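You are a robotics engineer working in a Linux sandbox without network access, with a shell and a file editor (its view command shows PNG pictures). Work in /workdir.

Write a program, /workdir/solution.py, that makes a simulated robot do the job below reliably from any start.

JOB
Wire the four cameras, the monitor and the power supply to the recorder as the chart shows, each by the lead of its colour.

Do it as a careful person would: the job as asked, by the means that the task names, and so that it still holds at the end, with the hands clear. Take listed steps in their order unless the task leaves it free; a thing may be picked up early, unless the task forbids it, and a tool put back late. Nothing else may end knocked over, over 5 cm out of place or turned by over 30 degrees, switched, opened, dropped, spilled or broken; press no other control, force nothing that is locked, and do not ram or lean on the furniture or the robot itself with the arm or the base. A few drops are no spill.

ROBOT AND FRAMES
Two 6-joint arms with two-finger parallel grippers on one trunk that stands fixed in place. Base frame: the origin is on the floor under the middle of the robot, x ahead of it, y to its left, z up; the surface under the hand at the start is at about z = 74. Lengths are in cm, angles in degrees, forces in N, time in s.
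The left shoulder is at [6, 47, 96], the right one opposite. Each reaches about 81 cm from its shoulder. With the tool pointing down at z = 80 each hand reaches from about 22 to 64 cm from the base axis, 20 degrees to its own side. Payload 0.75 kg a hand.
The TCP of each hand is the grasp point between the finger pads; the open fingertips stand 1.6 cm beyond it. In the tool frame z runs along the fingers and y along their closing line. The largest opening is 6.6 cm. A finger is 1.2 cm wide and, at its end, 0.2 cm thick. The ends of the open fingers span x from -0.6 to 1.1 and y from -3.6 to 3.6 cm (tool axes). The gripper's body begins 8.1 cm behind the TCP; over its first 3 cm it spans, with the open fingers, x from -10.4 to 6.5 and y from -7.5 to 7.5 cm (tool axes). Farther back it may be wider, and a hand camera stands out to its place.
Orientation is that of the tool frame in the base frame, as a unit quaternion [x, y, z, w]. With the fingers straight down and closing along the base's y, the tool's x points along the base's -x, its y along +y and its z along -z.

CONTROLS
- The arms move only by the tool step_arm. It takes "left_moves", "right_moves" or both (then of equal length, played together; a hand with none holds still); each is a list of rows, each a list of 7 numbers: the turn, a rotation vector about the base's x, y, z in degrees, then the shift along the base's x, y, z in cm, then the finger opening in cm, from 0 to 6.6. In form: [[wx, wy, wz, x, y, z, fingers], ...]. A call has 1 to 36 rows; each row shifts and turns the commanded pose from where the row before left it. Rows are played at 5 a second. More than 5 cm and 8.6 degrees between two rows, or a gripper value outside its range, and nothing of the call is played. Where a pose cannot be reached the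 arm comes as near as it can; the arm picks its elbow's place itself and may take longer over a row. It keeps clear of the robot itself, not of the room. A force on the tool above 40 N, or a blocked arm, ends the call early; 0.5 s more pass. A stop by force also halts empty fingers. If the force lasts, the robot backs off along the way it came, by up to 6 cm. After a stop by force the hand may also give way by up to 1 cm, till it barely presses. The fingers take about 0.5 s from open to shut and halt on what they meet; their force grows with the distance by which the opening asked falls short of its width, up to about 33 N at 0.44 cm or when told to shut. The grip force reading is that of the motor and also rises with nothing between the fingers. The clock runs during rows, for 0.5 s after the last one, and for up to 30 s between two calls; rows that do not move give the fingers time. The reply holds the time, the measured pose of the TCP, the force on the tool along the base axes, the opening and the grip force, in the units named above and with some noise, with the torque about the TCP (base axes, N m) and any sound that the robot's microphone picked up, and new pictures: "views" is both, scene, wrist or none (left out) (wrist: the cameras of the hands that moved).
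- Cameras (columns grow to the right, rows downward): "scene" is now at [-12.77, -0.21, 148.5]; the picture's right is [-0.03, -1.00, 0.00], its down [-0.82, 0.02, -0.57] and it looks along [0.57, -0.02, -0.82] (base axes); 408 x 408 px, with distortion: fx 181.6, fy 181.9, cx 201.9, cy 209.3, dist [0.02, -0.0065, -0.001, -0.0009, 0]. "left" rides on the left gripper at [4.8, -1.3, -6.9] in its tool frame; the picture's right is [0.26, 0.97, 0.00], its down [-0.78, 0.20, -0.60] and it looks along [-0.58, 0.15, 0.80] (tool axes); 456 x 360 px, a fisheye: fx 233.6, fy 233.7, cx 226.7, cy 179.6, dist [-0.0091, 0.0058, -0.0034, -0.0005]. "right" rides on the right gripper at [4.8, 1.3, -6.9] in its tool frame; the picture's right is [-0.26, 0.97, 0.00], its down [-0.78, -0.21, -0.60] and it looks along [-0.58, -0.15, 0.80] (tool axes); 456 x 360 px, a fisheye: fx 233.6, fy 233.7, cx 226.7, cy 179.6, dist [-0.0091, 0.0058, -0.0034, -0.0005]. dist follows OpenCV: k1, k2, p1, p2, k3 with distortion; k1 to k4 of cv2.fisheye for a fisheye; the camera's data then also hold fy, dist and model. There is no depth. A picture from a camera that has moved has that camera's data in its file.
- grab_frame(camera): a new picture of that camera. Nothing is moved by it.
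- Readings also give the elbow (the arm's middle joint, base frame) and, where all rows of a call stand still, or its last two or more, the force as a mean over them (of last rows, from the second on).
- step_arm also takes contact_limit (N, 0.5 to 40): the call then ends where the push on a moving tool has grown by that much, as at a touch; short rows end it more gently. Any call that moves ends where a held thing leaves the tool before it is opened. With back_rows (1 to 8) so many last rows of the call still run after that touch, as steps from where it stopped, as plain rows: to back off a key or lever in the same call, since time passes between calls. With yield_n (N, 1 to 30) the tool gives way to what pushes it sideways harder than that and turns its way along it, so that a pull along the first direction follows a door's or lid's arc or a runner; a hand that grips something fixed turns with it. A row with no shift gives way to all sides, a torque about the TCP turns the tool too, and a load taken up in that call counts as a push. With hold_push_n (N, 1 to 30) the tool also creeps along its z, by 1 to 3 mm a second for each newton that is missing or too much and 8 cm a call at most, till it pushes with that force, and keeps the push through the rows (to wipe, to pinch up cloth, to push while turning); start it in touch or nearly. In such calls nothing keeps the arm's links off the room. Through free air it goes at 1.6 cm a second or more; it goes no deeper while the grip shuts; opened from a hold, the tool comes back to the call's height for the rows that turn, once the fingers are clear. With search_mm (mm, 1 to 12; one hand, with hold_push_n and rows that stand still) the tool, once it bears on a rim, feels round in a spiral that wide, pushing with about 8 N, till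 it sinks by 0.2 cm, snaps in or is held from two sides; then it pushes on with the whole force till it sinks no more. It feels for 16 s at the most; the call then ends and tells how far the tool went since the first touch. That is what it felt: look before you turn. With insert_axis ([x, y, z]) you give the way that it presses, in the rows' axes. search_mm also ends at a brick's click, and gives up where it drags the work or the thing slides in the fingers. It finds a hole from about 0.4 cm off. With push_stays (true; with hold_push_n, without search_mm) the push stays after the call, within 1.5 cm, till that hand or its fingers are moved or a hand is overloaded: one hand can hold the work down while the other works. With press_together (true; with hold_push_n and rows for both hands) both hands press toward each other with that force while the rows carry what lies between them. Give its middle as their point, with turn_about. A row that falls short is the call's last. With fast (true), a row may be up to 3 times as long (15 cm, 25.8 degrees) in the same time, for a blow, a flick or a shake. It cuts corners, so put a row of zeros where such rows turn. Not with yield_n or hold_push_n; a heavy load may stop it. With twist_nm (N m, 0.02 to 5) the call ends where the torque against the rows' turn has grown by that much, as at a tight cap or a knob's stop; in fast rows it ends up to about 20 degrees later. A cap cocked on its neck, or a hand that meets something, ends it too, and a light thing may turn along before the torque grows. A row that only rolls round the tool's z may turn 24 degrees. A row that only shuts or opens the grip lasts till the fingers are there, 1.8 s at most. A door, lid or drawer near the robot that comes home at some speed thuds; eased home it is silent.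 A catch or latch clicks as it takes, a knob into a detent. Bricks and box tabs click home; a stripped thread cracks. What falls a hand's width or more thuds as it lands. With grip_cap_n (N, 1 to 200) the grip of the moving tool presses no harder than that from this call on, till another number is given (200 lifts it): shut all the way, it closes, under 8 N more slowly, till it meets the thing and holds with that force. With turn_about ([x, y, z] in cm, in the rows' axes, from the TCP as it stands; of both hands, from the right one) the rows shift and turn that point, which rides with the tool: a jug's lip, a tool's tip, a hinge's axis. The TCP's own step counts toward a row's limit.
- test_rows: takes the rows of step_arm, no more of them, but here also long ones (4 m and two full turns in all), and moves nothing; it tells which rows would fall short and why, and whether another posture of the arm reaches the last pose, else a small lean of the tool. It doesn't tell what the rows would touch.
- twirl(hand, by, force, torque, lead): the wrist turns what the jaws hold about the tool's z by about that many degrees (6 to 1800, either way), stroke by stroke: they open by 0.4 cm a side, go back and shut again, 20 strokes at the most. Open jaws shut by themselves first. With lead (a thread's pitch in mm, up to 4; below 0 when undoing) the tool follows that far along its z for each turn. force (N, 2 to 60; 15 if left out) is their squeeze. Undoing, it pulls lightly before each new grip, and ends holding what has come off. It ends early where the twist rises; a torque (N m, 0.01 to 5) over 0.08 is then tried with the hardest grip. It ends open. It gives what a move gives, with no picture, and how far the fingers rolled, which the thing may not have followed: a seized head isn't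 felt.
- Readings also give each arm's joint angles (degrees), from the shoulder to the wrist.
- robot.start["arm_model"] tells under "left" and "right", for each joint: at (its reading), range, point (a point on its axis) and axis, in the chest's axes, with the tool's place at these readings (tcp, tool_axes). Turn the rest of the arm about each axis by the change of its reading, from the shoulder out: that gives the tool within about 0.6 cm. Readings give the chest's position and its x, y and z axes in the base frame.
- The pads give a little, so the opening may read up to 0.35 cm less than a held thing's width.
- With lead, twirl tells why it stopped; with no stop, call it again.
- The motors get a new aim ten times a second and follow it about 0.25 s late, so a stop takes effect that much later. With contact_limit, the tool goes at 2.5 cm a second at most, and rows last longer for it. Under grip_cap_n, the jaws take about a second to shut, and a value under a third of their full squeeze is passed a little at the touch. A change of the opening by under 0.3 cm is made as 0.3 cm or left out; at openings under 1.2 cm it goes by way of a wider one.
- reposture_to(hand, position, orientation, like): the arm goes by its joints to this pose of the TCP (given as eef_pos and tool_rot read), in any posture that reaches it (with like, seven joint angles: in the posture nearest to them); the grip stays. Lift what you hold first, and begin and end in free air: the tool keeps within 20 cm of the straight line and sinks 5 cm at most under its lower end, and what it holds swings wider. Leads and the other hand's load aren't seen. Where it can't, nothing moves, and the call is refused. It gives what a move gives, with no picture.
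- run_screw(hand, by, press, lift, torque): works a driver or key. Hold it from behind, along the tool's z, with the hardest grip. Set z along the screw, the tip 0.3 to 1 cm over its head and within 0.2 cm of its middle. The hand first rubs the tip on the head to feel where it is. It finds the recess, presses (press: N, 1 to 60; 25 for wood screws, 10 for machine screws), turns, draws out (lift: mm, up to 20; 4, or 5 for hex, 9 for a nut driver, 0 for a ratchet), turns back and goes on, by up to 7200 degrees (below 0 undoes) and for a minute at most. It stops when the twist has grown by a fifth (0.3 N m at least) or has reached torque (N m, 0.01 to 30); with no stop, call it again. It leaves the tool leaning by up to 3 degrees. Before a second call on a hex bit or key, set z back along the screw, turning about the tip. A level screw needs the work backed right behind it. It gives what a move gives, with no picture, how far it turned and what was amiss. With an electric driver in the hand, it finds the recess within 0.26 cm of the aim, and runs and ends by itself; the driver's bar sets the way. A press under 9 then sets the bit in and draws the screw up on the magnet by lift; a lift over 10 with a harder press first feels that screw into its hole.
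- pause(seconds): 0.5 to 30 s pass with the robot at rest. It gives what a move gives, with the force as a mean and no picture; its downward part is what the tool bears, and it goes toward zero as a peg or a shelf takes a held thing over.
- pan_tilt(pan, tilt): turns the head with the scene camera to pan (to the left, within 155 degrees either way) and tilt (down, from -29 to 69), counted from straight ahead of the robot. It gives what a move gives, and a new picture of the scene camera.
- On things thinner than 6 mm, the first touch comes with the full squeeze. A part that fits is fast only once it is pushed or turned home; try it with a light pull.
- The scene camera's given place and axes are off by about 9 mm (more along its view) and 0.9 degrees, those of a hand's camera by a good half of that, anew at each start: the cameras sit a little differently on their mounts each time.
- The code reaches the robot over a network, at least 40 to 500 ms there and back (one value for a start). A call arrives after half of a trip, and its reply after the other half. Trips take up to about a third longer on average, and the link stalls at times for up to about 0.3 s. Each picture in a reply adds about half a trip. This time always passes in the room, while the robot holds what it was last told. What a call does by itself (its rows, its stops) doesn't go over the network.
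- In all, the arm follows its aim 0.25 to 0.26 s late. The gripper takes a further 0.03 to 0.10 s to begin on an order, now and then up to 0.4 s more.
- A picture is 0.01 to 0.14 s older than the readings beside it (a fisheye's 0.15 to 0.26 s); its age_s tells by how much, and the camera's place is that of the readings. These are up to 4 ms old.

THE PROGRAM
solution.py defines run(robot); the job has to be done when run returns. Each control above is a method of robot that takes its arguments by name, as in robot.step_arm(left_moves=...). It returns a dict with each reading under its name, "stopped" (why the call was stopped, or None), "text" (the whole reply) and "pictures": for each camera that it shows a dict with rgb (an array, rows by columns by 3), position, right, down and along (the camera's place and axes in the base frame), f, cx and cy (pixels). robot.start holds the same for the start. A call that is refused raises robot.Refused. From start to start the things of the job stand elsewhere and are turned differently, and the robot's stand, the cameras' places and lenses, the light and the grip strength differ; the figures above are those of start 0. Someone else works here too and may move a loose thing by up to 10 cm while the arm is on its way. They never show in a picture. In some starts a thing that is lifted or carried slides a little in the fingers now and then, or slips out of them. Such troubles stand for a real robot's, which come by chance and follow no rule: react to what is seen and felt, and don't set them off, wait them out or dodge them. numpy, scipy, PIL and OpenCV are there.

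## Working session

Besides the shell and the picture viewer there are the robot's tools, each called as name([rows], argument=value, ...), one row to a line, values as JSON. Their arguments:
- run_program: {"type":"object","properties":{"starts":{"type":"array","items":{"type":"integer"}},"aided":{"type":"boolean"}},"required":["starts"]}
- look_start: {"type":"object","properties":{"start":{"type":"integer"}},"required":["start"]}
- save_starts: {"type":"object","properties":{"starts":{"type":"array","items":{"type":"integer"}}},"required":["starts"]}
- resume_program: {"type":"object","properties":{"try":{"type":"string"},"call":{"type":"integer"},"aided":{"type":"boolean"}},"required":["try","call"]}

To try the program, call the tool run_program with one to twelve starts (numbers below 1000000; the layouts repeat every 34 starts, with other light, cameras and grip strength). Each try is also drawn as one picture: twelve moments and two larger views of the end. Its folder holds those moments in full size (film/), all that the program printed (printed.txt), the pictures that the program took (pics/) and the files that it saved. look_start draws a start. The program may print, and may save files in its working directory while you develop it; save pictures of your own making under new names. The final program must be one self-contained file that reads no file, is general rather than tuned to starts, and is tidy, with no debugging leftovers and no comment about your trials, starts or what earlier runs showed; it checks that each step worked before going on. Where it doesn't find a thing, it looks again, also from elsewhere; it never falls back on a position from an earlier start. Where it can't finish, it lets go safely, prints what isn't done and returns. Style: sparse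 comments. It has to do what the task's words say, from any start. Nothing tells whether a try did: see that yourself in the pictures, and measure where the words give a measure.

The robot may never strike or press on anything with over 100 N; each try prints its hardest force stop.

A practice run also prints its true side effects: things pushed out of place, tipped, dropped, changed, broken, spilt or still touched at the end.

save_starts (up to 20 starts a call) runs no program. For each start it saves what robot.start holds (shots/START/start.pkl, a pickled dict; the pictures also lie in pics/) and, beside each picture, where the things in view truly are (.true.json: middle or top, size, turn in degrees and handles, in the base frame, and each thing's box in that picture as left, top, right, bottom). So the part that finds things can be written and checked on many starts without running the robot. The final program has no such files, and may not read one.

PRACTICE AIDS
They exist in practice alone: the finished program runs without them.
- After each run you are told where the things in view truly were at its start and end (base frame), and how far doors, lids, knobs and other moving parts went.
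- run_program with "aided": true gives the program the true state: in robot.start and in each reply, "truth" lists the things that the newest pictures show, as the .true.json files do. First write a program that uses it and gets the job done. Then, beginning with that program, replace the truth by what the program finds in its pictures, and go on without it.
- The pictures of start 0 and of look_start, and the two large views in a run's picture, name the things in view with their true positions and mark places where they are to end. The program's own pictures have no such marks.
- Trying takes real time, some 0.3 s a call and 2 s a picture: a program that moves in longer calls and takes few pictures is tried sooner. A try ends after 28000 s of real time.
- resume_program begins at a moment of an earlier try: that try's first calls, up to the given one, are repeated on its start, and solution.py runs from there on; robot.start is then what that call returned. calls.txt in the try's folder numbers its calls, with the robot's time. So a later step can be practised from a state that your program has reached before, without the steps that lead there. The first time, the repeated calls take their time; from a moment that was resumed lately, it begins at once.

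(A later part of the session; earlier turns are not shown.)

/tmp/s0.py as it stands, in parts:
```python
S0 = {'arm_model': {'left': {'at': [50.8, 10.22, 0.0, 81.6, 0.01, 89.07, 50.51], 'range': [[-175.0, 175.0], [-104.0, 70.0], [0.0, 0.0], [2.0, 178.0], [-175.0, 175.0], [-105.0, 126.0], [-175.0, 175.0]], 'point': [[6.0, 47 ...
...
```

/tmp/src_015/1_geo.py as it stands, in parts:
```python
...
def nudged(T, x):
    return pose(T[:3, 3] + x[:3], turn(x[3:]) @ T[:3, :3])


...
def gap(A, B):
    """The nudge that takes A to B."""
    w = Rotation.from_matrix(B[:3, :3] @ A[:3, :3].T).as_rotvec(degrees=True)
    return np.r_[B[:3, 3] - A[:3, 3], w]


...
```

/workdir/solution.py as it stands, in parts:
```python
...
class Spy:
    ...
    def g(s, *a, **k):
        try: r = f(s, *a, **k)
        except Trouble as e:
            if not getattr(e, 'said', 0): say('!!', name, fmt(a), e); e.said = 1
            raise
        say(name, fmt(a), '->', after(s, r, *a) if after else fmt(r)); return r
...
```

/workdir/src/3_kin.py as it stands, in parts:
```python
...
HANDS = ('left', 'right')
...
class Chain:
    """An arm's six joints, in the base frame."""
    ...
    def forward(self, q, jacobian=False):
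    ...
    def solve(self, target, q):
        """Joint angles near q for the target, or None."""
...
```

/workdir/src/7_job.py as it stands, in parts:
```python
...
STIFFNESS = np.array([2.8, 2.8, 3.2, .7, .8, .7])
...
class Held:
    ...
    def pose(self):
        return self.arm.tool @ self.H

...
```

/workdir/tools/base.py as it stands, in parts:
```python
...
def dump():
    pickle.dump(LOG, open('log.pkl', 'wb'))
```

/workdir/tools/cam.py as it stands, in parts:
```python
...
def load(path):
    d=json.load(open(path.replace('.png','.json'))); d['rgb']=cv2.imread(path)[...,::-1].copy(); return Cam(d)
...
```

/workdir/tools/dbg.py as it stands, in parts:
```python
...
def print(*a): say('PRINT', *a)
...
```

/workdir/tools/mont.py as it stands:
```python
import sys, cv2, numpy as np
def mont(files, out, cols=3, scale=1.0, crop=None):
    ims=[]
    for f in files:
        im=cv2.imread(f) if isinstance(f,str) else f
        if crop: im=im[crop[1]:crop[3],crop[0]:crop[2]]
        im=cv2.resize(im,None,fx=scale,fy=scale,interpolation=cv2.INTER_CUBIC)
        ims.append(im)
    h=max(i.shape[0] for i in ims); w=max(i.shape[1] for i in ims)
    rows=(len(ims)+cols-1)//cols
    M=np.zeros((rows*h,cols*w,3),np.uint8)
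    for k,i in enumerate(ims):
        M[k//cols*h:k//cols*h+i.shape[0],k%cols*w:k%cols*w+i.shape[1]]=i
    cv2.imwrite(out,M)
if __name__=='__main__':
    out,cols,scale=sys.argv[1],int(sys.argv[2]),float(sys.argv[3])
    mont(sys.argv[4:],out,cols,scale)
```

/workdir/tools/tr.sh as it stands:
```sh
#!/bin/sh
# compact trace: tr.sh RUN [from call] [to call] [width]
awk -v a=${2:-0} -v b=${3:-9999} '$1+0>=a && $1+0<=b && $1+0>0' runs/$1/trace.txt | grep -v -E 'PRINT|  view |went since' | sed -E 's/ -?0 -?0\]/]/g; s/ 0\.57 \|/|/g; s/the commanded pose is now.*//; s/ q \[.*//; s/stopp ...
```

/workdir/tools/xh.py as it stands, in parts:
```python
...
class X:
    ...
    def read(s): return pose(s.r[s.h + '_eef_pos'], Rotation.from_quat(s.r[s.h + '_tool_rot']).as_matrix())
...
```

View /workdir/v/a.png

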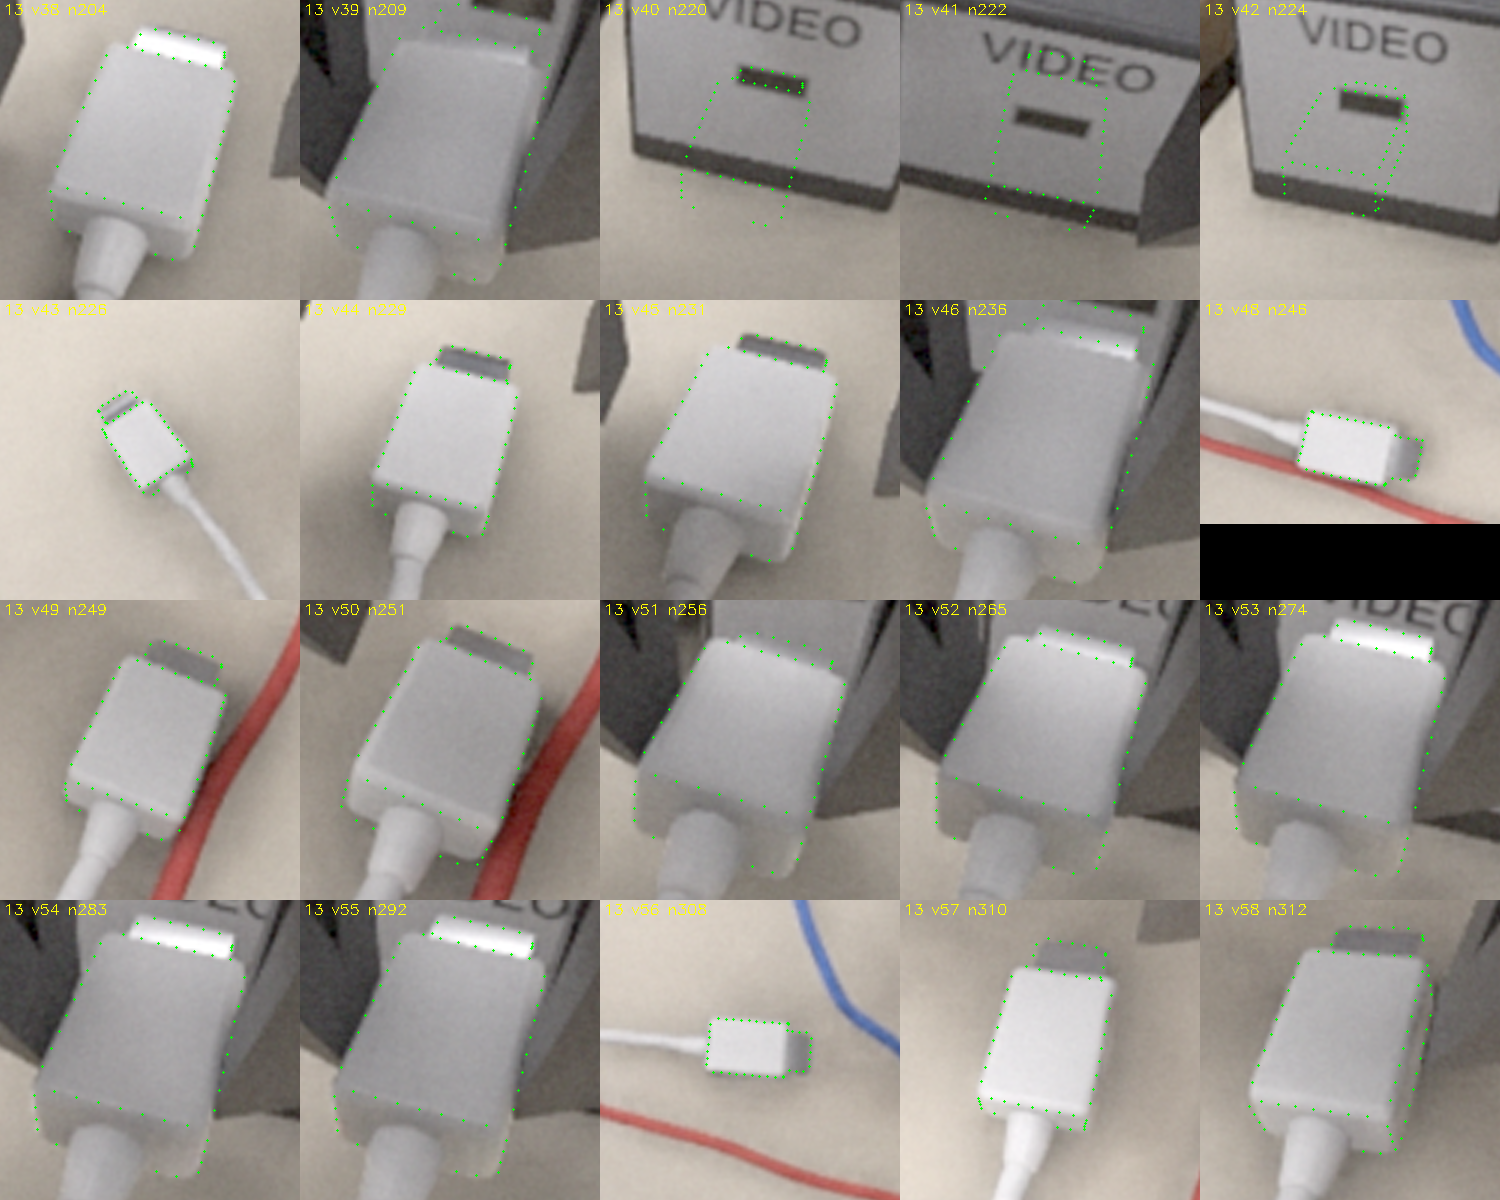

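```bash
cd /workdir && cat tools/xr.sh tools/xr.py; ls /tmp/xr.py; for r in 028_start4 028_start6; do echo; tools/tr.sh $r 0 9999 230 | grep -E 'enter|push_home|!!' | sed -E 's/ \| / |/g; s/0\.([0-9])/.\1/g' | cut -c1-170 | head -60; done
```

```text
#!/bin/sh
# xr.sh RUN VIEWNO experiment.py : resume-experiment build with a restored arm that holds a plug (restore(robot))
cd /workdir; python3 - "$1" "$2" > /tmp/s0.py <<'P'
import pickle,sys,numpy as np
inv=np.linalg.inv
s=pickle.load(open('/workdir/runs/%s/calls.pkl'%sys.argv[1],'rb'))[0][2]
print('\nS0 =',repr({k:s[k] for k in ('arm_model','chest position','chest axes')}))
L=pickle.load(open('/workdir/runs/%s/log.pkl'%sys.argv[1],'rb'))[int(sys.argv[2])]; T0=L['view']['T']@inv(L['mount'])
V=dict(bench=L['bench'],hand=L['hand'],q=L['q'],read=L['read'],T0=T0,mount=L['mount'],stated=inv(L['read'])@L['view']['stated'],table=L['view']['table'],colour=L['fits'][-1][0],H=inv(T0)@L['fits'][-1][3])
print('V =',repr({k:v.tolist() if hasattr(v,'tolist') else v for k,v in V.items()})); print('# call',L['n'])
P
tail -1 /tmp/s0.py; cat src/[1-9]*.py /tmp/s0.py /tmp/xr.py $3 > solution.py; python3 -m py_compile solution.py


import pickle
np.set_printoptions(precision=2, suppress=True, linewidth=190)
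def restore(robot):
    rig = Rig.__new__(Rig); rig.robot, rig.time, rig.snaps = robot, 0, 0
    c = rig.calibration = Calibration(S0, np.array(V['bench'])); h = V['hand']; ch = c.chains[h]
    q, read, T0 = np.array(V['q']), np.array(V['read']), np.array(V['T0'])
    off = ch.solve(c.first_guess @ T0 @ inv(inv(ch.forward(q)) @ read), q) - q
    c.state[6:] = np.r_[off, off]; c.cov = c.cov * .01
    rig.arms = [Arm(rig, n) for n in HANDS]; arm = rig.arms[HANDS.index(h)]
    arm.mount, arm.stated_mount, arm.table, arm.grip = np.array(V['mount']), np.array(V['stated']), np.array(V['table']), 0
    held = Held(arm, V['colour'], arm.tool @ np.array(V['H'])); held.H = np.array(V['H'])
    return rig, arm, held
/tmp/xr.py

 29 52 enter (supply) -> True -.18 -.07 .66 |-.05 .12 .15 |.08 .14 .08
 31 55 push_home () -> True .19 .13 .01 |.72 .14 .07 <-0 2 1>
 48 88 enter (48 V) -> True -.19 .47 .59 |-.19 .40 .38 |-.10 .10 .23 |.05 -.00 .03
 50 91 push_home () -> True .18 .04 .06 |.74 .06 .04
 66 120 enter (CAM C) -> True -.14 .17 .34 |.24 .00 .14
 69 125 push_home () -> True .43 .04 .17 |.85 .05 .16 |1.14 .03 .14!
 87 164 enter (CH 4) -> True -.07 .29 .73 |-.05 .16 .41 |.16 -.02 .10
 95 175 push_home () -> False .25 .02 .08 |.47 .05 .08 |.73 .05 .09 |.86 .06 .08 |.86 .04 .11! |1.06 .10 .08 |1.02 .03 .11! |1.13 .04 .12!
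117 216 enter (CAM D) -> False -.08 .20 .55 |-.08 .41 .24 |-.11 .57 .03 |-.09 .54 -.08 |-.11 .66 -.27 |-.07 .64 -.59
126 235 enter (CAM D) -> False -2.43 .39 -1.51 |-.09 .29 .67 |-.10 .38 .30 |-.08 .46 .09 |-.06 .51 -.02 |-.09 .58 -.13 |-.09 .65 -.34
135 254 enter (CAM D) -> False -2.61 .61 -.91 |-.07 .20 .51 |-.07 .43 .25 |-.07 .57 .06 |-.10 .55 -.12 |-.09 .59 -.25 |-.06 .53 -.50
144 272 enter (CAM D) -> False -2.76 .43 -1.54 |-.04 .19 .64 |-.03 .35 .18 |-.04 .55 -.07 |-.04 .55 -.22 |-.02 .55 -.37 |-.06 .55 -.61
153 290 enter (CAM D) -> False -2.57 .41 -1.61 |-.05 .12 .66 |-.03 .51 .27 |-.02 .50 .12 |-.05 .53 -.07 |-.04 .40 -.34 |-.04 .43 -.44
155 294 !! plug_in (held 1.29 CAM D False) the blue plug does not go into CAM D
168 318 !! pick (blue [-18.34 -3.00 .47 |-80 2 -3] <right p20 l0 f0 s.0 o2.6>) the grip on the blue plug is 2.22 cm wide
200 377 enter (CAM D) -> False -2.62 .24 -1.35 |-.15 .21 .46 |-.15 .50 .11 |-.17 .61 -.07 |-.14 .56 -.30 |-.13 .59 -.41 |-.11 .53 -.48
209 395 enter (CAM D) -> False -2.59 .39 -1.57 |-.09 .28 .51 |-.06 .49 .25 |-.07 .63 .11 |-.08 .71 -.00 |-.06 .75 -.30 |-.09 .80 -.39
218 414 enter (CAM D) -> False -2.21 .64 -1.28 |-.11 .06| -.10 .36 .35 |-.07 .54 .21 |-.08 .53 .06 |-.08 .51 -.21 |-.08 .52 -.34
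227 432 enter (CAM D) -> False -2.63 .37 -1.08 |-.04 .10 .42 |-.02 .34 .31 |-.03 .49 .15 |-.03 .54 .01 |-.02 .66 -.21 |-.04 .56 -.41
236 451 enter (CAM D) -> False -2.47 .27 -1.51 |-.07 .07 .71 |-.06 .29 .23 |-.06 .38 .06 |-.06 .42 -.17 |-.07 .36 -.37 |-.06 .39 -.53
238 454 !! plug_in (held 1.29 CAM D False) the blue plug does not go into CAM D
256 488 enter (CAM D) -> True -2.61 .07 -1.33 |-.15 .02 .37 |.20 .01 .15
259 492 push_home () -> True .44 .06 .15 |.72 .10 .15 |1.13 .03 .16!
276 528 enter (CH 3) -> True -.08 .28 .74 |-.06 .55 .58 |-.07 .45 .42 |.35 .02 .11
283 537 push_home () -> True .51 .04 .11 |.77 .05 .08 |.76 .02 .12! |.87 .10 .08 |.84 .05 .12! |1.06 .07 .16! |1.25 .05 .14!
295 560 !! pick (red [-16.34 23.51 .62 |75 -1 -8] <left p20 l0 f0 s.0 o2.6>) the grip on the red plug is 1.07 cm wide
299 568 !! shift (red [-16.64 23.61 .53 |76 -2 -7] CAM A) there is no free place for the red plug
329 632 enter (CAM A) -> True -.14 -.46 .75 |-.18 -.89 .46 <-2 0 -1> |-.15 -.79 .26 |-.13 -.65 .07 |.44 .01 -.01
332 637 push_home () -> True .48 .00 -.00 |.72 .01 .00 |1.01 -.01 .04
350 674 enter (CH 2) -> True -.10 .26 .63 |-.14 .19 .38 |-.02 .04 .19 |.36 -.02 .12
354 680 push_home () -> True .54 -.02 .11 |.73 .02 .09 |1.02 .02 .07 |1.17 .01 .10!
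366 702 !! shift (white [-1.61 1.78 .90 |93 -19 74] monitor) there is no free place for the white plug
378 731 !! take (<right p5 l19 f0 s-2.6 o2.0> [-11.42 -.48 3.00 |100 -6 68] ) the white plug is not where it seemed to be
395 771 !! shift (white [-1.57 1.34 .93 |100 -4 70] monitor) the grip on the white lead is 1.26 cm wide
408 796 !! shift (white [-11.40 -.31 2.96 |100 -10 69] monitor) there is no free place for the white plug
415 811 !! shift (white [-9.98 .24 .45 |126 2 -14] monitor) there is no free place for the white plug
448 876 !! shift (white [-16.67 12.42 1.67 |-105 2 58] monitor) the grip on the white lead is .15 cm wide
458 898 !! take (<left p5 l33 f0 s-2.6 o2.0> [-16.81 12.37 2.08 |-104 -4 66] ) the white plug is not where it seemed to be
471 924 !! shift (white [-16.36 12.61 .83 |-106 -3 58] VIDEO) the grip on the white lead is .15 cm wide
478 943 !! take (<right p20 l-26 f0 s-2.6 o2.0> [-16.78 12.66 .75 |74 1 -52] ) the white plug is not where it seemed to be
491 974 !! shift (white [-17.71 12.72 1.76 |-107 -2 -32] VIDEO) the grip on the white lead is .11 cm wide
509 1008 !! shift (white [-16.85 37.16 1.05 |97 -17 57] VIDEO) there is no free place for the white plug
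520 1039 !! shift (white [-13.50 14.92 .33 |-81 -4 82] VIDEO) the grip on the white lead is 1.33 cm wide
530 1060 !! take (<left p20 l-19 f0 s-2.6 o2.0> [-13.40 14.46 1.79 |-81 -2 -41] ) the white plug is not where it seemed to be
563 1134 enter (CAM B) -> True -.12 -.20 .72 |-.12 -.77 .42 |-.11 -.56 .00 |.47 .01 -.06
566 1138 push_home () -> True .59 -.01 -.04 |.79 -.03 -.06 |1.12 -.03 -.03
585 1175 enter (CH 1) -> True -.06 .34 .71 |-.07 .27 .42 |.17 -.07 .13
589 1181 push_home () -> True .56 .00 .11 |.77 .02 .04 |1.04 .06 .05 |1.11 .00 .10!
628 1248 !! shift (white [-12.21 14.47 .48 |-82 0 -73] monitor) the grip on the white lead is .07 cm wide

 31 55 enter (CAM D) -> True -.06 .10 .36 |.36 .03 .40
 39 66 push_home () -> False .42 .09 .39 |.52 .09 .39 |.62 .10 .40 |.69 .10 .40 |.68 .14 .37! |.70 .16 .36! |.71 .14 .35! |.88 .13 .44!
 60 108 enter (CH 3) -> True -.33 .41 .66 |-.30 .33 .41 |.30 .11 .24
 66 117 push_home () -> True .41 .14 .27 |.49 .13 .29 |.52 .12 .30 |.71 .13 .29 |.85 .10 .31 |1.02 .09 .32
 85 152 enter (CAM C) -> True -.11 .17 .62 |.14 .06 .23
 89 158 push_home () -> True .33 .11 .33 |.48 .16 .33 |.92 .15 .40 |1.14 .18 .41
123 227 enter (CH 4) -> True -.16 .37 .65 |-.15 .49 .47 |-.14 .51 .27 |.24 .06 .06
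127 233 push_home () -> True .47 .09 .06 |.60 .05 .07 |.91 .04 .08 |1.21 .04 .10
145 267 enter (supply) -> True -.14 .14 .40 |.04 .13 .26 |.17 .19 .22
148 272 push_home () -> True .26 .19 .21 |.51 .20 .27 |.53 .22 .26!
176 334 enter (48 V) -> True .11 .34 .58 |.09 .39 .53 |.07 .49 .32 |.26 .04 .01 |.50 .02 -.05
178 337 push_home () -> True .64 .04 -.03 |1.06 .02 -.01
197 376 enter (CAM A) -> False -.07 -.27| -.08 -.71 .40 |-.07 -.86 .22 |-.09 -.81 -.00 |-.10 -.81 -.14 |-.10 -.69 -.40
203 388 enter (CAM A) -> True -2.36 -.67 -1.06 |.05 -.17 .62 |.03 -.57 .36 |.35 .02 .08
206 392 push_home () -> True .61 .00 .08 |.96 -.02 .07 |1.34 -.01 .06
225 432 enter (CH 2) -> True -.04 -.23 .66 |-.03 -.60 .51 |.25 -.09 .15
233 444 push_home () -> False .41 -.10 .16 |.61 -.09 .15 |.64 -.08 .14 |.69 -.12 .13! |.70 -.11 .14! |.72 -.11 .13! |.81 -.11 .14! |1.02 -.13 .18!
255 486 enter (monitor) -> False -.03 -.29 .58 |-.02 -.52 .32 |.00 -.48 .08 |.02 -.57 -.10 |.02 -.44 -.21 |.04 -.42 -.29
264 506 enter (monitor) -> False -2.28 -.27 -.76 |-.17 -.23| -.14 -.61 .27 |-.14 -.61 .04 |-.13 -.58 -.15 |-.14 -.53 -.26 |-.11 -.48 -.36
273 524 enter (monitor) -> False -2.44 -.40 -.85 |-.14 -.06 .49 |-.10 -.52 .20 |-.11 -.56 .07 |-.12 -.67 -.21 |-.08 -.43 -.29 |-.07 -.44 -.46
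276 528 !! plug_in (held 1.90 monitor False) the white plug sits badly in the fingers
297 571 enter (monitor) -> False -2.40 -.06 -1.21 |-.02 -.22 .58 |-.02 -.65 .17 |.01 -.56 -.00 |.01 -.58 -.19 |-.02 -.64 -.39 |-.01 -.46 -.51
306 590 enter (monitor) -> False -2.22 -.19 -1.16 |-.09 -.25 .63 |-.04 -.59 .25 |-.07 -.54 .08 |-.05 -.63 -.12 |-.03 -.54 -.24 |-.00 -.55 -.36
315 609 enter (monitor) -> False -2.34 -.35 -.97 |-.12 -.21 .65 |-.10 -.69 .31 |-.08 -.61 .09 |-.11 -.64 -.11 <-2 -0 -1> |-.09 -.61 -.26 |-.07 -.57 -.37
324 628 enter (monitor) -> False -2.35 -.40 -.87 |-.13 -.21 .63 |-.11 -.57 .26 |-.08 -.56 -.02 |-.07 -.55 -.10 |-.10 -.46 -.25 |-.07 -.44 -.34
333 646 enter (monitor) -> False -2.34 -.24 -.73 |-.26 -.11 .43 |-.25 -.50 .22 |-.24 -.61 .14 |-.24 -.76 -.03 |-.23 -.73 -.13 |-.23 -.72 -.21
335 650 !! plug_in (held 1.90 monitor False) the white plug does not go into monitor
370 713 enter (monitor) -> False -2.64 -.42 -.81 |-.17 -.21 .50 |-.16 -.50 .14 |-.16 -.55 -.02 |-.12 -.45 -.13 |-.14 -.38 -.32 |-.08 -.25 -.42
379 732 enter (monitor) -> False -2.37 .04 -.94 |-.14 -.23 .49 |-.12 -.60 .18 |-.13 -.66 .03 |-.10 -.53 -.13 |-.08 -.51 -.26 |-.04 -.56 -.40
382 735 !! plug_in (held 1.90 monitor False) the white plug sits badly in the fingers
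397 760 !! shift (white None monitor) the white lead is not in sight
409 782 !! shift (white None monitor) the white lead is not in sight
421 803 !! shift (white None monitor) the white lead is not in sight
433 824 !! shift (white None monitor) the white lead is not in sight
445 845 !! shift (white None VIDEO) the white lead is not in sight
457 867 !! shift (white None VIDEO) the white lead is not in sight
469 888 !! shift (white None VIDEO) the white lead is not in sight
481 910 !! shift (white None VIDEO) the white lead is not in sight
493 931 !! shift (white None VIDEO) the white lead is not in sight
505 953 !! shift (white None VIDEO) the white lead is not in sight
517 974 !! shift (white None VIDEO) the white lead is not in sight
529 996 !! shift (white None VIDEO) the white lead is not in sight
541 1017 !! shift (green None CAM B) the green lead is not in sight
553 1039 !! shift (green None CAM B) the green lead is not in sight
565 1060 !! shift (green None CAM B) the green lead is not in sight
577 1082 !! shift (green None CAM B) the green lead is not in sight
589 1103 !! shift (green None CAM B) the green lead is not in sight
601 1125 !! shift (green None CAM B) the green lead is not in sight
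613 1146 !! shift (green None CAM B) the green lead is not in sight
625 1168 !! shift (green None CAM B) the green lead is not in sight
637 1189 !! shift (green None CH 1) the green lead is not in sight
649 1210 !! shift (green None CH 1) the green lead is not in sight
661 1232 !! shift (green None CH 1) the green lead is not in sight
673 1254 !! shift (green None CH 1) the green lead is not in sight
```

```bash
cd /workdir && cat tools/lib.py | head -30; cat > tools/push.py <<'E'
# push.py RUN hand from to : reading vs force implied by the wrist's torque
exec(open('/workdir/tools/lib.py').read())
C=pickle.load(open('runs/%s/calls.pkl'%sys.argv[1],'rb')); h=sys.argv[2]; ch=Chain(C[0][2],h)
for i in range(int(sys.argv[3]),int(sys.argv[4])+1):
    n,kw,r=C[i]
    if n!='step_arm': continue
    F,M=np.array(r[h+'_wrist_force']),np.array(r[h+'_torque']); q=np.array(r[h+'_joint angles'])[ch.used]; T,J=ch.forward(q,True)
    d=T[:3,2]*.21; Mw=M+np.cross(T[:3,2]*.2,F); Ft=np.cross(Mw,d)/(d@d)
    tau=-(J[:3].T@F*1.8/np.pi+J[3:].T@M)
    print(i,'F',F.round(),'%.0f'%norm(F),'wristF',Ft.round(),'tau',tau.round(1),'q',q.round(1),(r['stopped'] or '')[:18],(r['stopped'] or '').split(' at ')[-1][:4],r.get('heard') or '')
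E
python3 tools/push.py 028_start6 right 31 39; python3 tools/push.py 028_start6 left 225 233;  python3 tools/push.py 028_start4 right 87 95
```

```text
import glob, pickle, sys, time
sys.path.insert(0,'/workdir/tools')
for _f in sorted(glob.glob('/workdir/src/[1-8]_*.py')): exec(compile(open(_f).read(),_f,'exec'))
from mont import mont
np.set_printoptions(precision=2,suppress=True,linewidth=190)
def rd(r,h):
    return np.delete(np.array(r[h+'_joint angles'],float),2), pose(r[h+'_eef_pos'],Rotation.from_quat(r[h+'_tool_rot']).as_matrix())
def draw(v,P,ok=None,s=2,im=None,col=(0,255,0),gamma=1,mask=False):
    if im is None:
        a=255*(v.rgb/255)**gamma
        if mask: a=a+(1-v.clear[...,None])*np.array([0,0,60])
        im=cv2.resize(np.clip(a,0,255).astype(np.uint8)[...,::-1],None,fx=s,fy=s,interpolation=cv2.INTER_CUBIC)
    for i,u in enumerate((v.project(P)+.5)*s-.5 if len(P) else []):
        if abs(u).max()<5000: cv2.circle(im,(int(round(u[0])),int(round(u[1]))),1 if s>1.5 else 0,col if ok is None or ok[i] else (0,0,255),-1)
    return im
def replay(path,calib=None):
    """calibrated views of a log: list of (k,hand,view,toolpose,width,n)"""
    L=pickle.load(open(path,'rb')); s=L[0][1]
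    if 'arm_model' not in s: s=calib; L=[('',s)]+L
    C=Calibration(s,find_bench(View(s['pictures']['scene']))); last=dict(s); raw=[]
    for k,(tag,r) in enumerate(L):
        last.update({a:b for a,b in r.items() if a!='pictures'})
        for h in HANDS:
            if h in r.get('pictures',{}): raw.append((k,h,r['pictures'][h],*rd(last,h),last[h+'_grip_width']))
    mounts={}
    for h in HANDS:
        R=[x for x in raw if x[1]==h]; mounts[h]=find_mount([(View(x[2]),x[5]) for x in R if x[5]>3][:5],inv(R[0][4])@View(R[0][2]).stated)
    out=[]
    for rep in (0,1):
        out=[]
31 F [-2.  2. -0.] 3 wristF [-2.  1. -1.] tau [-1.2 -0.3 -0.3 -0.1  0.1  0.1] q [ 38.6  22.  122.9 -49.6  19.3  82.8]   
32 F [-14.  -5.   3.] 15 wristF [-10.  -6.  -5.] tau [-0.9 -1.4 -5.5 -0.7 -1.6 -0. ] q [ 38.4  22.  122.9 -49.7  19.   83.1]   
33 F [-22. -10.   5.] 25 wristF [-16.  -9.  -8.] tau [-1.  -2.  -9.  -1.4 -2.5 -0.3] q [ 38.4  22.2 122.3 -48.4  19.6  81.8]   
34 F [-27. -11.   6.] 30 wristF [-20. -12. -10.] tau [ -1.5  -2.9 -10.9  -1.8  -3.2  -0.3] q [ 38.4  22.3 122.  -48.3  19.8  81.8]   
35 F [-36. -16.   7.] 40 wristF [-26. -15. -13.] tau [ -1.6  -3.8 -14.6  -2.1  -4.1  -0.3] q [ 38.3  22.4 121.9 -47.6  19.8  80.9]   
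36 F [0. 1. 2.] 2 wristF [1. 1. 1.] tau [-0.2  1.1  0.9 -0.1  0.3 -0.1] q [ 38.5  22.5 121.8 -48.   20.1  81.9] stopped in row 3 ( 40 N 
37 F [1. 1. 0.] 2 wristF [1. 2. 1.] tau [-0.3  0.6  0.9 -0.1  0.4 -0.1] q [ 38.3  22.5 121.6 -46.7  20.1  80. ] stopped in row 4 ( 40 N 
38 F [1. 1. 1.] 1 wristF [1. 1. 1.] tau [-0.   0.6  0.8  0.   0.4 -0.1] q [ 38.3  22.5 121.6 -46.6  20.1  79.9] stopped in row 5 ( 40 N 
39 F [0. 2. 1.] 2 wristF [1. 2. 0.] tau [-0.5  0.7  0.8 -0.1  0.5 -0.1] q [ 38.2  22.5 121.6 -47.5  19.9  80.7] stopped in row 4 ( 44 N 
225 F [-2.  0.  4.] 4 wristF [-0.  0. -0.] tau [-0.7  2.   0.8 -0.1 -0.1 -0.1] q [ 58.6  50.7  66.4 -27.9  51.   79. ]   
226 F [-12.  11.   2.] 17 wristF [-9. 10. -5.] tau [-1.2 -1.3 -4.2 -1.2 -2.7 -0.2] q [ 58.6  51.4  65.  -27.9  52.3  78.4]   
227 F [-22.  23.  -0.] 31 wristF [-17.  20.  -8.] tau [-1.8 -5.3 -9.5 -2.  -5.2 -0. ] q [ 58.4  51.5  64.7 -27.8  52.4  77.7]   
228 F [-22.  16.   1.] 27 wristF [-18.  17.  -9.] tau [-3.6 -4.1 -7.9 -2.6 -4.6 -0.3] q [ 58.4  51.6  64.4 -27.7  52.6  77.7]   
229 F [-1.  3.  1.] 3 wristF [0. 1. 0.] tau [ 0.3  0.5 -0.2  0.  -0.2 -0.1] q [ 58.5  51.9  64.  -27.9  53.   77.9] stopped in row 3 ( 40 N 
230 F [-2.  4.  0.] 5 wristF [-1.  2. -0.] tau [ 0.6 -0.4 -1.  -0.1 -0.5 -0.1] q [ 58.4  51.9  64.  -27.9  53.   78. ] stopped in row 5 ( 40 N 
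231 F [-1.  4. -0.] 4 wristF [-1.  2. -0.] tau [ 0.7 -0.5 -1.  -0.  -0.5 -0. ] q [ 58.3  51.9  63.7 -27.4  53.1  77.6] stopped in row 4 ( 40 N 
232 F [-0.  2.  0.] 2 wristF [ 0. -0.  0.] tau [ 0.3  0.3  0.   0.   0.1 -0.1] q [ 58.3  52.1  63.4 -27.4  53.3  77.6] stopped in row 4 ( 40 N 
233 F [ 0.  2. -1.] 2 wristF [1. 0. 0.] tau [ 0.7 -0.3 -0.3  0.1  0.  -0.1] q [ 58.1  52.1  63.4 -27.6  52.9  77.6] stopped in row 4 ( 41 N 
87 F [-8. -7.  4.] 11 wristF [-4. -8. -2.] tau [ 0.3 -0.1 -3.1 -0.4 -1.7  0.1] q [ 48.6  38.2  94.7 -49.4  34.4  89.3]   
88 F [-11.  -9.   0.] 14 wristF [-8. -9. -5.] tau [ 0.2 -2.5 -5.3 -1.2 -1.9 -0.1] q [ 48.5  38.2  94.5 -48.9  34.3  88.7]   
89 F [-14.  -8.  -3.] 16 wristF [-12.  -8.  -8.] tau [-1.3 -4.3 -6.7 -1.8 -1.9 -0.1] q [ 48.2  38.4  94.2 -49.   34.   88.7]   
90 F [-23. -14.  -2.] 27 wristF [-17. -12. -11.] tau [ -2.1  -5.5 -10.2  -2.4  -2.8  -0. ] q [ 48.1  38.7  93.4 -48.5  34.4  88.7]   
91 F [-32. -20.  -1.] 37 wristF [-23. -17. -15.] tau [ -2.7  -6.7 -13.4  -3.2  -4.   -0.1] q [ 48.   39.   92.9 -47.8  34.9  88.2]   
92 F [0. 1. 4.] 4 wristF [2. 2. 1.] tau [-0.4  2.4  1.6  0.3  0.4 -0.1] q [ 48.1  39.   92.8 -47.7  35.1  88.3] stopped in row 3 ( 40 N 
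93 F [-29.  -8.  -4.] 31 wristF [-24.  -9. -16.] tau [ -5.8  -7.1 -11.1  -3.9  -2.3  -0.6] q [ 47.8  39.1  92.8 -48.3  34.4  88.1]   
94 F [-3. -2.  4.] 5 wristF [ 1. -2.  1.] tau [-0.   1.8  0.1  0.1 -0.4  0. ] q [ 47.9  39.   92.9 -48.4  34.6  88.3] stopped in row 4 ( 40 N 
95 F [-3. -2.  3.] 5 wristF [ 0. -2.  0.] tau [-0.1  1.3 -0.2  0.  -0.3 -0. ] q [ 47.7  39.   92.9 -48.1  34.3  87.5] stopped in row 4 ( 43 N 
```

```bash
cd /workdir && cat > tools/push2.py <<'E'
# push2.py RUN hand from to : change of (aim - q) since call `from` against change of motor torque
exec(open('/workdir/tools/lib.py').read())
C=pickle.load(open('runs/%s/calls.pkl'%sys.argv[1],'rb')); h=sys.argv[2]; ch=Chain(C[0][2],h); A=None
for i in range(int(sys.argv[3]),int(sys.argv[4])+1):
    n,kw,r=C[i]
    if n!='step_arm': continue
    F,M=np.array(r[h+'_wrist_force']),np.array(r[h+'_torque']); q=np.array(r[h+'_joint angles'])[ch.used]; T,J=ch.forward(q,True)
    tau=-(J[:3].T@F*1.8/np.pi+J[3:].T@M)
    if A is None: A=T
    else:
        for row in kw[h+'_moves']: A=nudged(A,np.r_[row[3:6],row[:3]])
    a=ch.solve(A,q)
    print(i,'aim-q',(a-q).round(1),'K*',((a-q)*STIFFNESS).round(1),'tau',tau.round(1),'gap',gap(T,A).round(1),'!' if r['stopped'] else '')
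    if r['stopped']: A=T
E
python3 tools/push2.py 028_start6 left 220 229;  python3 tools/push2.py 028_start6 right 27 36; python3 tools/push2.py 028_start13 left 255 262; python3 - <<'E'
import pickle
C=pickle.load(open('/workdir/runs/028_start6/calls.pkl','rb'))
print(C[229][2]['text'][:1500])
E
```

```text
220 aim-q [0. 0. 0. 0. 0. 0.] K* [0. 0. 0. 0. 0. 0.] tau [-0.8  1.1 -1.7 -0.1 -1.5 -0.1] gap [ 0.  0.  0. -0.  0.  0.] 
221 aim-q [-0.4 -1.1  1.7  1.  -2.3 -0.4] K* [-1.  -3.   5.6  0.7 -1.8 -0.3] tau [ 1.1 -0.7 -3.6 -0.2 -2.7  0.1] gap [-0.1 -0.   0.1 -1.6  0.5 -0.5] 
223 aim-q [-1.1 -1.2  1.5  0.8 -2.1 -0.8] K* [-3.1 -3.3  4.9  0.5 -1.7 -0.5] tau [-0.8  1.3 -0.1 -0.2 -0.7 -0. ] gap [ 0.6  0.4  0.4 -1.5  0.1 -0.1] 
224 aim-q [-1.3 -1.   1.9  0.7 -1.5 -0.7] K* [-3.7 -2.9  6.   0.5 -1.2 -0.5] tau [-1.   1.9  1.5 -0.1  0.7 -0.1] gap [ 0.6  0.9  0.  -0.6  0.5  0.4] 
225 aim-q [-0.9 -1.1  1.6  0.8 -1.7 -0.8] K* [-2.6 -3.1  5.1  0.6 -1.3 -0.6] tau [-0.7  2.   0.8 -0.1 -0.1 -0.1] gap [ 0.4  0.4  0.3 -1.1  0.4 -0.1] 
226 aim-q [-1.7 -1.5  1.2  0.1 -2.5 -0.8] K* [-4.8 -4.2  4.   0.1 -2.  -0.6] tau [-1.2 -1.3 -4.2 -1.2 -2.7 -0.2] gap [ 1.4  0.5  1.  -2.1 -0.8  0. ] 
227 aim-q [-2.9 -1.7  0.6 -0.8 -2.7 -0.8] K* [-8.1 -4.7  1.8 -0.6 -2.2 -0.5] tau [-1.8 -5.3 -9.5 -2.  -5.2 -0. ] gap [ 2.9  1.   1.7 -2.5 -2.1  0.7] 
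228 aim-q [-4.  -1.7 -0.1 -1.3 -3.  -1.2] K* [-11.2  -4.7  -0.4  -0.9  -2.4  -0.8] tau [-3.6 -4.1 -7.9 -2.6 -4.6 -0.3] gap [ 4.1  1.4  2.2 -2.8 -3.   1.1] 
229 aim-q [-5.1 -2.1 -0.2 -1.7 -3.6 -1.6] K* [-14.1  -5.9  -0.6  -1.2  -2.9  -1.1] tau [ 0.3  0.5 -0.2  0.  -0.2 -0.1] gap [ 5.1  1.9  2.8 -3.3 -3.8  1.4] !
27 aim-q [0. 0. 0. 0. 0. 0.] K* [0. 0. 0. 0. 0. 0.] tau [-0.1  2.3 -1.5 -0.3 -1.8  0. ] gap [ 0.  0.  0. -0.  0. -0.] 
28 aim-q [ 0.4 -0.3  0.8 -5.5  0.2  5.2] K* [ 1.2 -1.   2.5 -3.8  0.1  3.6] tau [ 0.2  0.4 -2.1 -0.2 -0.9 -0. ] gap [ 0.  -0.   0.2 -0.1 -1.5  0.5] 
30 aim-q [-0.1 -0.9  0.4 -4.1 -0.1  3.1] K* [-0.3 -2.5  1.2 -2.9 -0.1  2.1] tau [-0.8  0.2 -2.2 -0.5 -0.4 -0.2] gap [ 0.4 -0.1  0.7  0.  -1.8  0.6] 
31 aim-q [ 0.2 -0.9  0.9 -5.  -0.3  4.9] K* [ 0.4 -2.6  2.8 -3.5 -0.2  3.4] tau [-1.2 -0.3 -0.3 -0.1  0.1  0.1] gap [ 0.2 -0.1  0.6  0.3 -1.7  0. ] 
32 aim-q [-0.2 -0.8 -0.3 -4.9 -0.   4. ] K* [-0.4 -2.1 -1.  -3.4 -0.   2.8] tau [-0.9 -1.4 -5.5 -0.7 -1.6 -0. ] gap [ 0.9  0.2  1.   0.3 -2.5  0.3] 
33 aim-q [-0.7 -1.1 -1.  -5.6 -0.5  4.1] K* [-1.9 -3.2 -3.2 -3.9 -0.4  2.9] tau [-1.  -2.  -9.  -1.4 -2.5 -0.3] gap [ 1.7  0.3  1.6  1.1 -3.6  0.4] 
34 aim-q [-1.2 -1.4 -1.5 -5.6 -0.8  3.5] K* [-3.4 -4.  -4.7 -3.9 -0.7  2.5] tau [ -1.5  -2.9 -10.9  -1.8  -3.2  -0.3] gap [ 2.2  0.3  2.1  1.5 -4.3  0.6] 
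35 aim-q [-1.7 -1.7 -2.1 -6.2 -1.1  3.6] K* [-4.6 -4.7 -6.8 -4.3 -0.9  2.5] tau [ -1.6  -3.8 -14.6  -2.1  -4.1  -0.3] gap [ 2.9  0.4  2.6  2.  -5.3  0.6] 
36 aim-q [-2.4 -2.  -2.7 -6.1 -1.7  2.4] K* [-6.7 -5.6 -8.6 -4.3 -1.3  1.7] tau [-0.2  1.1  0.9 -0.1  0.3 -0.1] gap [ 3.5  0.4  3.2  2.5 -6.1  1.1] !
255 aim-q [0. 0. 0. 0. 0. 0.] K* [0. 0. 0. 0. 0. 0.] tau [ 0.1 -0.2 -2.9 -0.3 -1.7 -0. ] gap [0. 0. 0. 0. 0. 0.] 
257 aim-q [-0.7 -0.6  0.5 -1.2 -0.8  0.6] K* [-2.1 -1.8  1.7 -0.8 -0.7  0.4] tau [-1.6  0.2 -2.4 -0.6 -1.3 -0. ] gap [ 0.5  0.4  0.4 -0.4 -1.   0.2] 
258 aim-q [-1.2 -0.7  0.8 -1.2 -0.2  0.6] K* [-3.4 -1.9  2.5 -0.9 -0.2  0.4] tau [-2.  -0.  -1.8 -0.7 -0.5 -0.1] gap [ 0.5  1.   0.3  0.3 -0.6  0.8] 
259 aim-q [-1.2 -0.5  0.9 -1.7 -0.6  1.5] K* [-3.4 -1.4  2.9 -1.2 -0.5  1.1] tau [-1.7  0.1 -3.7 -0.8 -1.5  0. ] gap [ 0.6  1.   0.1  0.1 -0.7  1.2] 
260 aim-q [-1.3 -0.6  0.9 -1.5 -0.4  1.4] K* [-3.6 -1.7  3.  -1.1 -0.3  1. ] tau [-1.6 -0.2 -2.  -0.7 -0.5 -0. ] gap [ 0.6  1.2  0.2  0.2 -0.6  1.4] 
261 aim-q [-1.3 -0.5  0.8 -1.3 -0.4  1. ] K* [-3.6 -1.5  2.7 -0.9 -0.3  0.7] tau [-1.9  0.7 -1.2 -0.6 -0.3 -0. ] gap [ 0.6  1.1  0.2  0.1 -0.5  1.2] 
262 aim-q [-1.2 -0.6  0.8 -1.6 -0.1  0.7] K* [-3.4 -1.6  2.4 -1.1 -0.   0.5] tau [-2.   0.  -0.9 -0.7  0.1 -0.1] gap [ 0.6  1.1  0.2  0.6 -0.6  0.6] 
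t: 438.3
left_eef_pos: [43.19, 0.66, 78.79]
left_tool_rot: [-0.039, 0.973, -0.011, 0.226]
left_wrist_force: [-1.3, 2.6, 1.2]
left_torque: [-0.29, -0.16, -0.08]
left_grip_width: 1.27
left_grip_force: 33.3
left_joint angles: [58.5, 51.9, 0.0, 64.0, -27.9, 53.0, 77.9]
left_elbow: [20.3, 23.72, 109.77]
right_eef_pos: [27.68, -39.15, 98.24]
right_tool_rot: [-0.011, 1.0, 0.017, 0.012]
right_wrist_force: [0.9, -0.3, 2.0]
right_torque: [-0.08, 0.25, -0.01]
right_grip_width: 6.58
right_grip_force: 0.1
right_joint angles: [18.7, -23.7, 0.0, 128.5, 1.5, 73.4, 17.1]
right_elbow: [-0.2, -49.11, 125.91]
left joints allow a turn about the tool's z of: [250.0, -90.0]
chest position: [0.0, -0.0, 96.0]
chest axes: [[1.0, 0.0, 0.0001], [0.0, 1.0, -0.0001], [-0.0001, 0.0001, 1.0]]
head pan, tilt: [1.1, 51.6]
stops so far: 9, the hardest at 44 N
stopped in row 3 (left hand): the force on the tool passed its limit at 40 N (the readings are from after the stop); the commanded pose is now the measured one
```

```bash
cd /workdir && cat > tools/kfit.py <<'E'
# joint stiffness from all logged slow calls with the fingers shut
exec(open('/workdir/tools/lib.py').read())
from scipy.optimize import least_squares
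D=[]
for run in sys.argv[1:]:
  C=pickle.load(open('runs/%s/calls.pkl'%run,'rb'))
  for h in HANDS:
    ch=Chain(C[0][2],h); prev=None
    for i,(n,kw,r) in enumerate(C):
        if n!='step_arm' or h+'_moves' not in kw: continue
        F,M=np.array(r[h+'_wrist_force']),np.array(r[h+'_torque']); q=np.array(r[h+'_joint angles'])[ch.used]; T,J=ch.forward(q,True)
        read=pose(r[h+'_eef_pos'],Rotation.from_quat(r[h+'_tool_rot']).as_matrix())
        rows=np.array(kw[h+'_moves']); small=norm(rows[:,3:6],axis=1).sum()<6 and len(rows)<=10 and rows[-1,6]==0
        if prev is None or not small or r['stopped'] or prev['q'] is None: A=read; prev=None
        else:
            for row in rows: A=nudged(A,np.r_[row[3:6],row[:3]])
        a=ch.solve(A@inv(read)@T,q)
        if a is None: prev=None; continue
        cur=dict(q=q,e=a-q,W=np.r_[F,M],J=J,d=T[:3,2]/100,i=i,run=run,h=h,push=len(rows)==4)
        if prev is not None: D.append((prev,cur))
        prev=cur
pickle.dump(D,open('/tmp/kd.pkl','wb'))
def parts(p,c,L):
    dW=c['W']-p['W']; J=c['J']; d=c['d']; Jw=J[3:].T
    tau=-(J[:3].T@dW[:3]*1.8/np.pi+Jw@(dW[3:]-np.cross(d*L,dW[:3])))
    u=np.cross(d,(0,1,0)); u/=norm(u); v=np.cross(d/norm(d),u)
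    return tau,Jw@np.c_[u,v]
def res(x,S,full=False):
    out=[];ms=[]
    for p,c in S:
        tau,B=parts(p,c,x[6]); Cc=np.exp(-x[:6]); 
        # noise is cartesian: .09 cm, .2 deg
        Wt=np.diag(1/np.array([.09]*3+[.2]*3))@c['J']
        y=Wt@(c['e']-p['e']-Cc*tau); Bm=Wt@(Cc[:,None]*B)
        m=np.linalg.lstsq(Bm,y,rcond=None)[0]; out.append(y-Bm@m); ms.append(m)
    return (np.array(out),np.array(ms)) if full else np.concatenate(out)
for name,S in (('push',[d for d in D if d[1]['push']]),('all',D)):
    x0=np.r_[np.log(STIFFNESS),20]
    r=least_squares(res,x0,args=(S,),loss='soft_l1',x_scale=[1]*6+[10])
    print(name,len(S),'old rms %.2f'%np.sqrt(np.median(res(x0,S)**2)),'new %.2f'%np.sqrt(np.median(r.fun**2)),'K',np.exp(r.x[:6]),'L',r.x[6],'sd',np.sqrt(np.diag(inv(r.jac.T@r.jac))))
E
python3 tools/kfit.py 028_start4 028_start6 028_start13
```

```text
push 102 old rms 1.04 new 0.50 K [ 1.32 15.42 10.69  5.27  7.04  0.92] L -4605.441438200101 sd [       0.12        0.13        0.11        0.16        0.15        0.24 16126953.97]
all 636 old rms 0.87 new 0.59 K [2.04 3.38 4.18 5.91 5.4  0.52] L -1047136.7894383395 sd [      0.04       0.04       0.04       0.07       0.09       0.07 5619431.72]
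```

```bash
cd /workdir && cat tools/xb.sh; python3 - <<'E'
import pickle
s=pickle.load(open('/workdir/runs/028_start13/calls.pkl','rb'))[0][2]
open('/tmp/s0k.py','w').write('\nS0 = '+repr({k:s[k] for k in ('arm_model','chest position','chest axes')})+'\n')
E
cat > /tmp/xk.py <<'E'
import pickle
np.set_printoptions(precision=2, suppress=True, linewidth=190)
def run(robot):
    h='left'; ch=Chain(S0,h); r=robot.start; out=[]
    q0=np.array(r[h+'_joint angles'])[ch.used]; T,J=ch.forward(q0,True); A=[T]
    def to(dq,tag):
        B=ch.forward(q0+dq); g=gap(A[0],B)/2; A[0]=B
        r=robot.step_arm(left_moves=[[*map(float,g[3:]),*map(float,g[:3]),0.]]*2+[[0.]*7]*4,views='none')
        q=np.array(r[h+'_joint angles'])[ch.used]
        out.append((tag,dq,q-q0,np.array(r[h+'_wrist_force']),np.array(r[h+'_torque']),r['stopped'],r.get('heard')))
        if r['stopped']: A[0]=ch.forward(q)
    to(np.zeros(6),'0')
    for j,ds in enumerate(((-2,-4,-6,-3,0,2,0),(1,2,0,-1,-2,0),(-1,-2,0,1,0),(-3,-6,0,3,0),(-3,-6,0,2,0),(3,-3,0))):
        for d in ds: to(np.eye(6)[j]*d,j)
    pickle.dump((q0,out),open('k.pkl','wb'))
E
cat src/[1-9]*.py /tmp/s0k.py /tmp/xk.py > solution.py
```

```text
#!/bin/sh
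# xb.sh RUN experiment.py : resume-experiment build
cd /workdir; python3 - "$1" > /tmp/s0.py <<'P'
import pickle,sys
s=pickle.load(open('/workdir/runs/%s/calls.pkl'%sys.argv[1],'rb'))[0][2]
print('\nS0 =',repr({k:s[k] for k in ('arm_model','chest position','chest axes')}))
P
cat src/[1-9]*.py /tmp/s0.py /tmp/xh.py $2 > solution.py; python3 -m py_compile solution.py
```

resume_program(try="028_start13", call=195)

```text
start 13: the program ran to its end; ended at 404 s after 32 calls; force stops 8, the hardest at 55 N; side effects: kit lead blue a is still touched; picture: runs/029_start13/film.png
truly, at the start (base frame, cm): green network lead middle [22.5, 6.5, 74.3]; green network plug middle [21.4, 28.8, 74.6], turned 3.0 degrees; green network plug middle [23.9, -15.7, 74.6], turned -176.0 degrees; white video lead middle [26.6, 17.3, 74.4]; white video plug middle [27.4, 39.3, 74.6], turned -5.0 degrees; white video plug middle [29.5, -4.4, 74.7], turned -163.0 degrees; red network lead middle [27.3, 6.5, 74.3]; red network plug middle [27.4, 28.7, 74.6], turned 0.0 degrees; red network plug middle [27.1, -15.8, 74.6], turned 180.0 degrees; blue network lead middle [31.7, 5.7, 74.3]; blue network plug middle [32.1, 27.9, 74.6], turned -1.0 degrees; blue network plug middle [31.4, -16.6, 74.6], turned 179.0 degrees; black power lead middle [33.7, -3.7, 74.3]; black power plug middle [33.9, 18.3, 74.6], turned -1.0 degrees; black power plug middle [33.5, -25.8, 74.6], turned 179.0 degrees; yellow network lead middle [36.1, 16.0, 74.3]
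truly, at the end (base frame, cm): green network lead middle [22.3, 6.5, 74.3]; green network plug middle [21.4, 28.8, 74.6], turned 3.0 degrees; green network plug middle [23.9, -15.7, 74.6], turned -175.0 degrees; white video lead middle [25.4, 16.0, 74.4]; white video plug middle [27.2, 37.8, 74.6], turned -9.0 degrees; white video plug middle [25.6, -6.1, 74.7], turned -179.0 degrees; red network lead middle [26.2, 6.4, 74.3]; red network plug middle [27.4, 28.6, 74.6], turned 0.0 degrees; red network plug middle [25.3, -15.7, 74.6], turned -176.0 degrees; blue network lead middle [33.2, -4.7, 75.8]; blue network plug middle [43.7, 6.7, 77.8], turned -91.0 degrees; black power lead middle [33.2, -11.5, 76.0]; black power plug middle [43.5, -0.9, 77.8], turned -91.0 degrees; yellow network lead middle [32.9, -6.1, 76.4]; yellow network plug middle [43.7, 3.1, 77.8], turned -89.0 degrees; yellow network plug middle [43.7, -8.1, 77.8], turned -88.0 degrees
```

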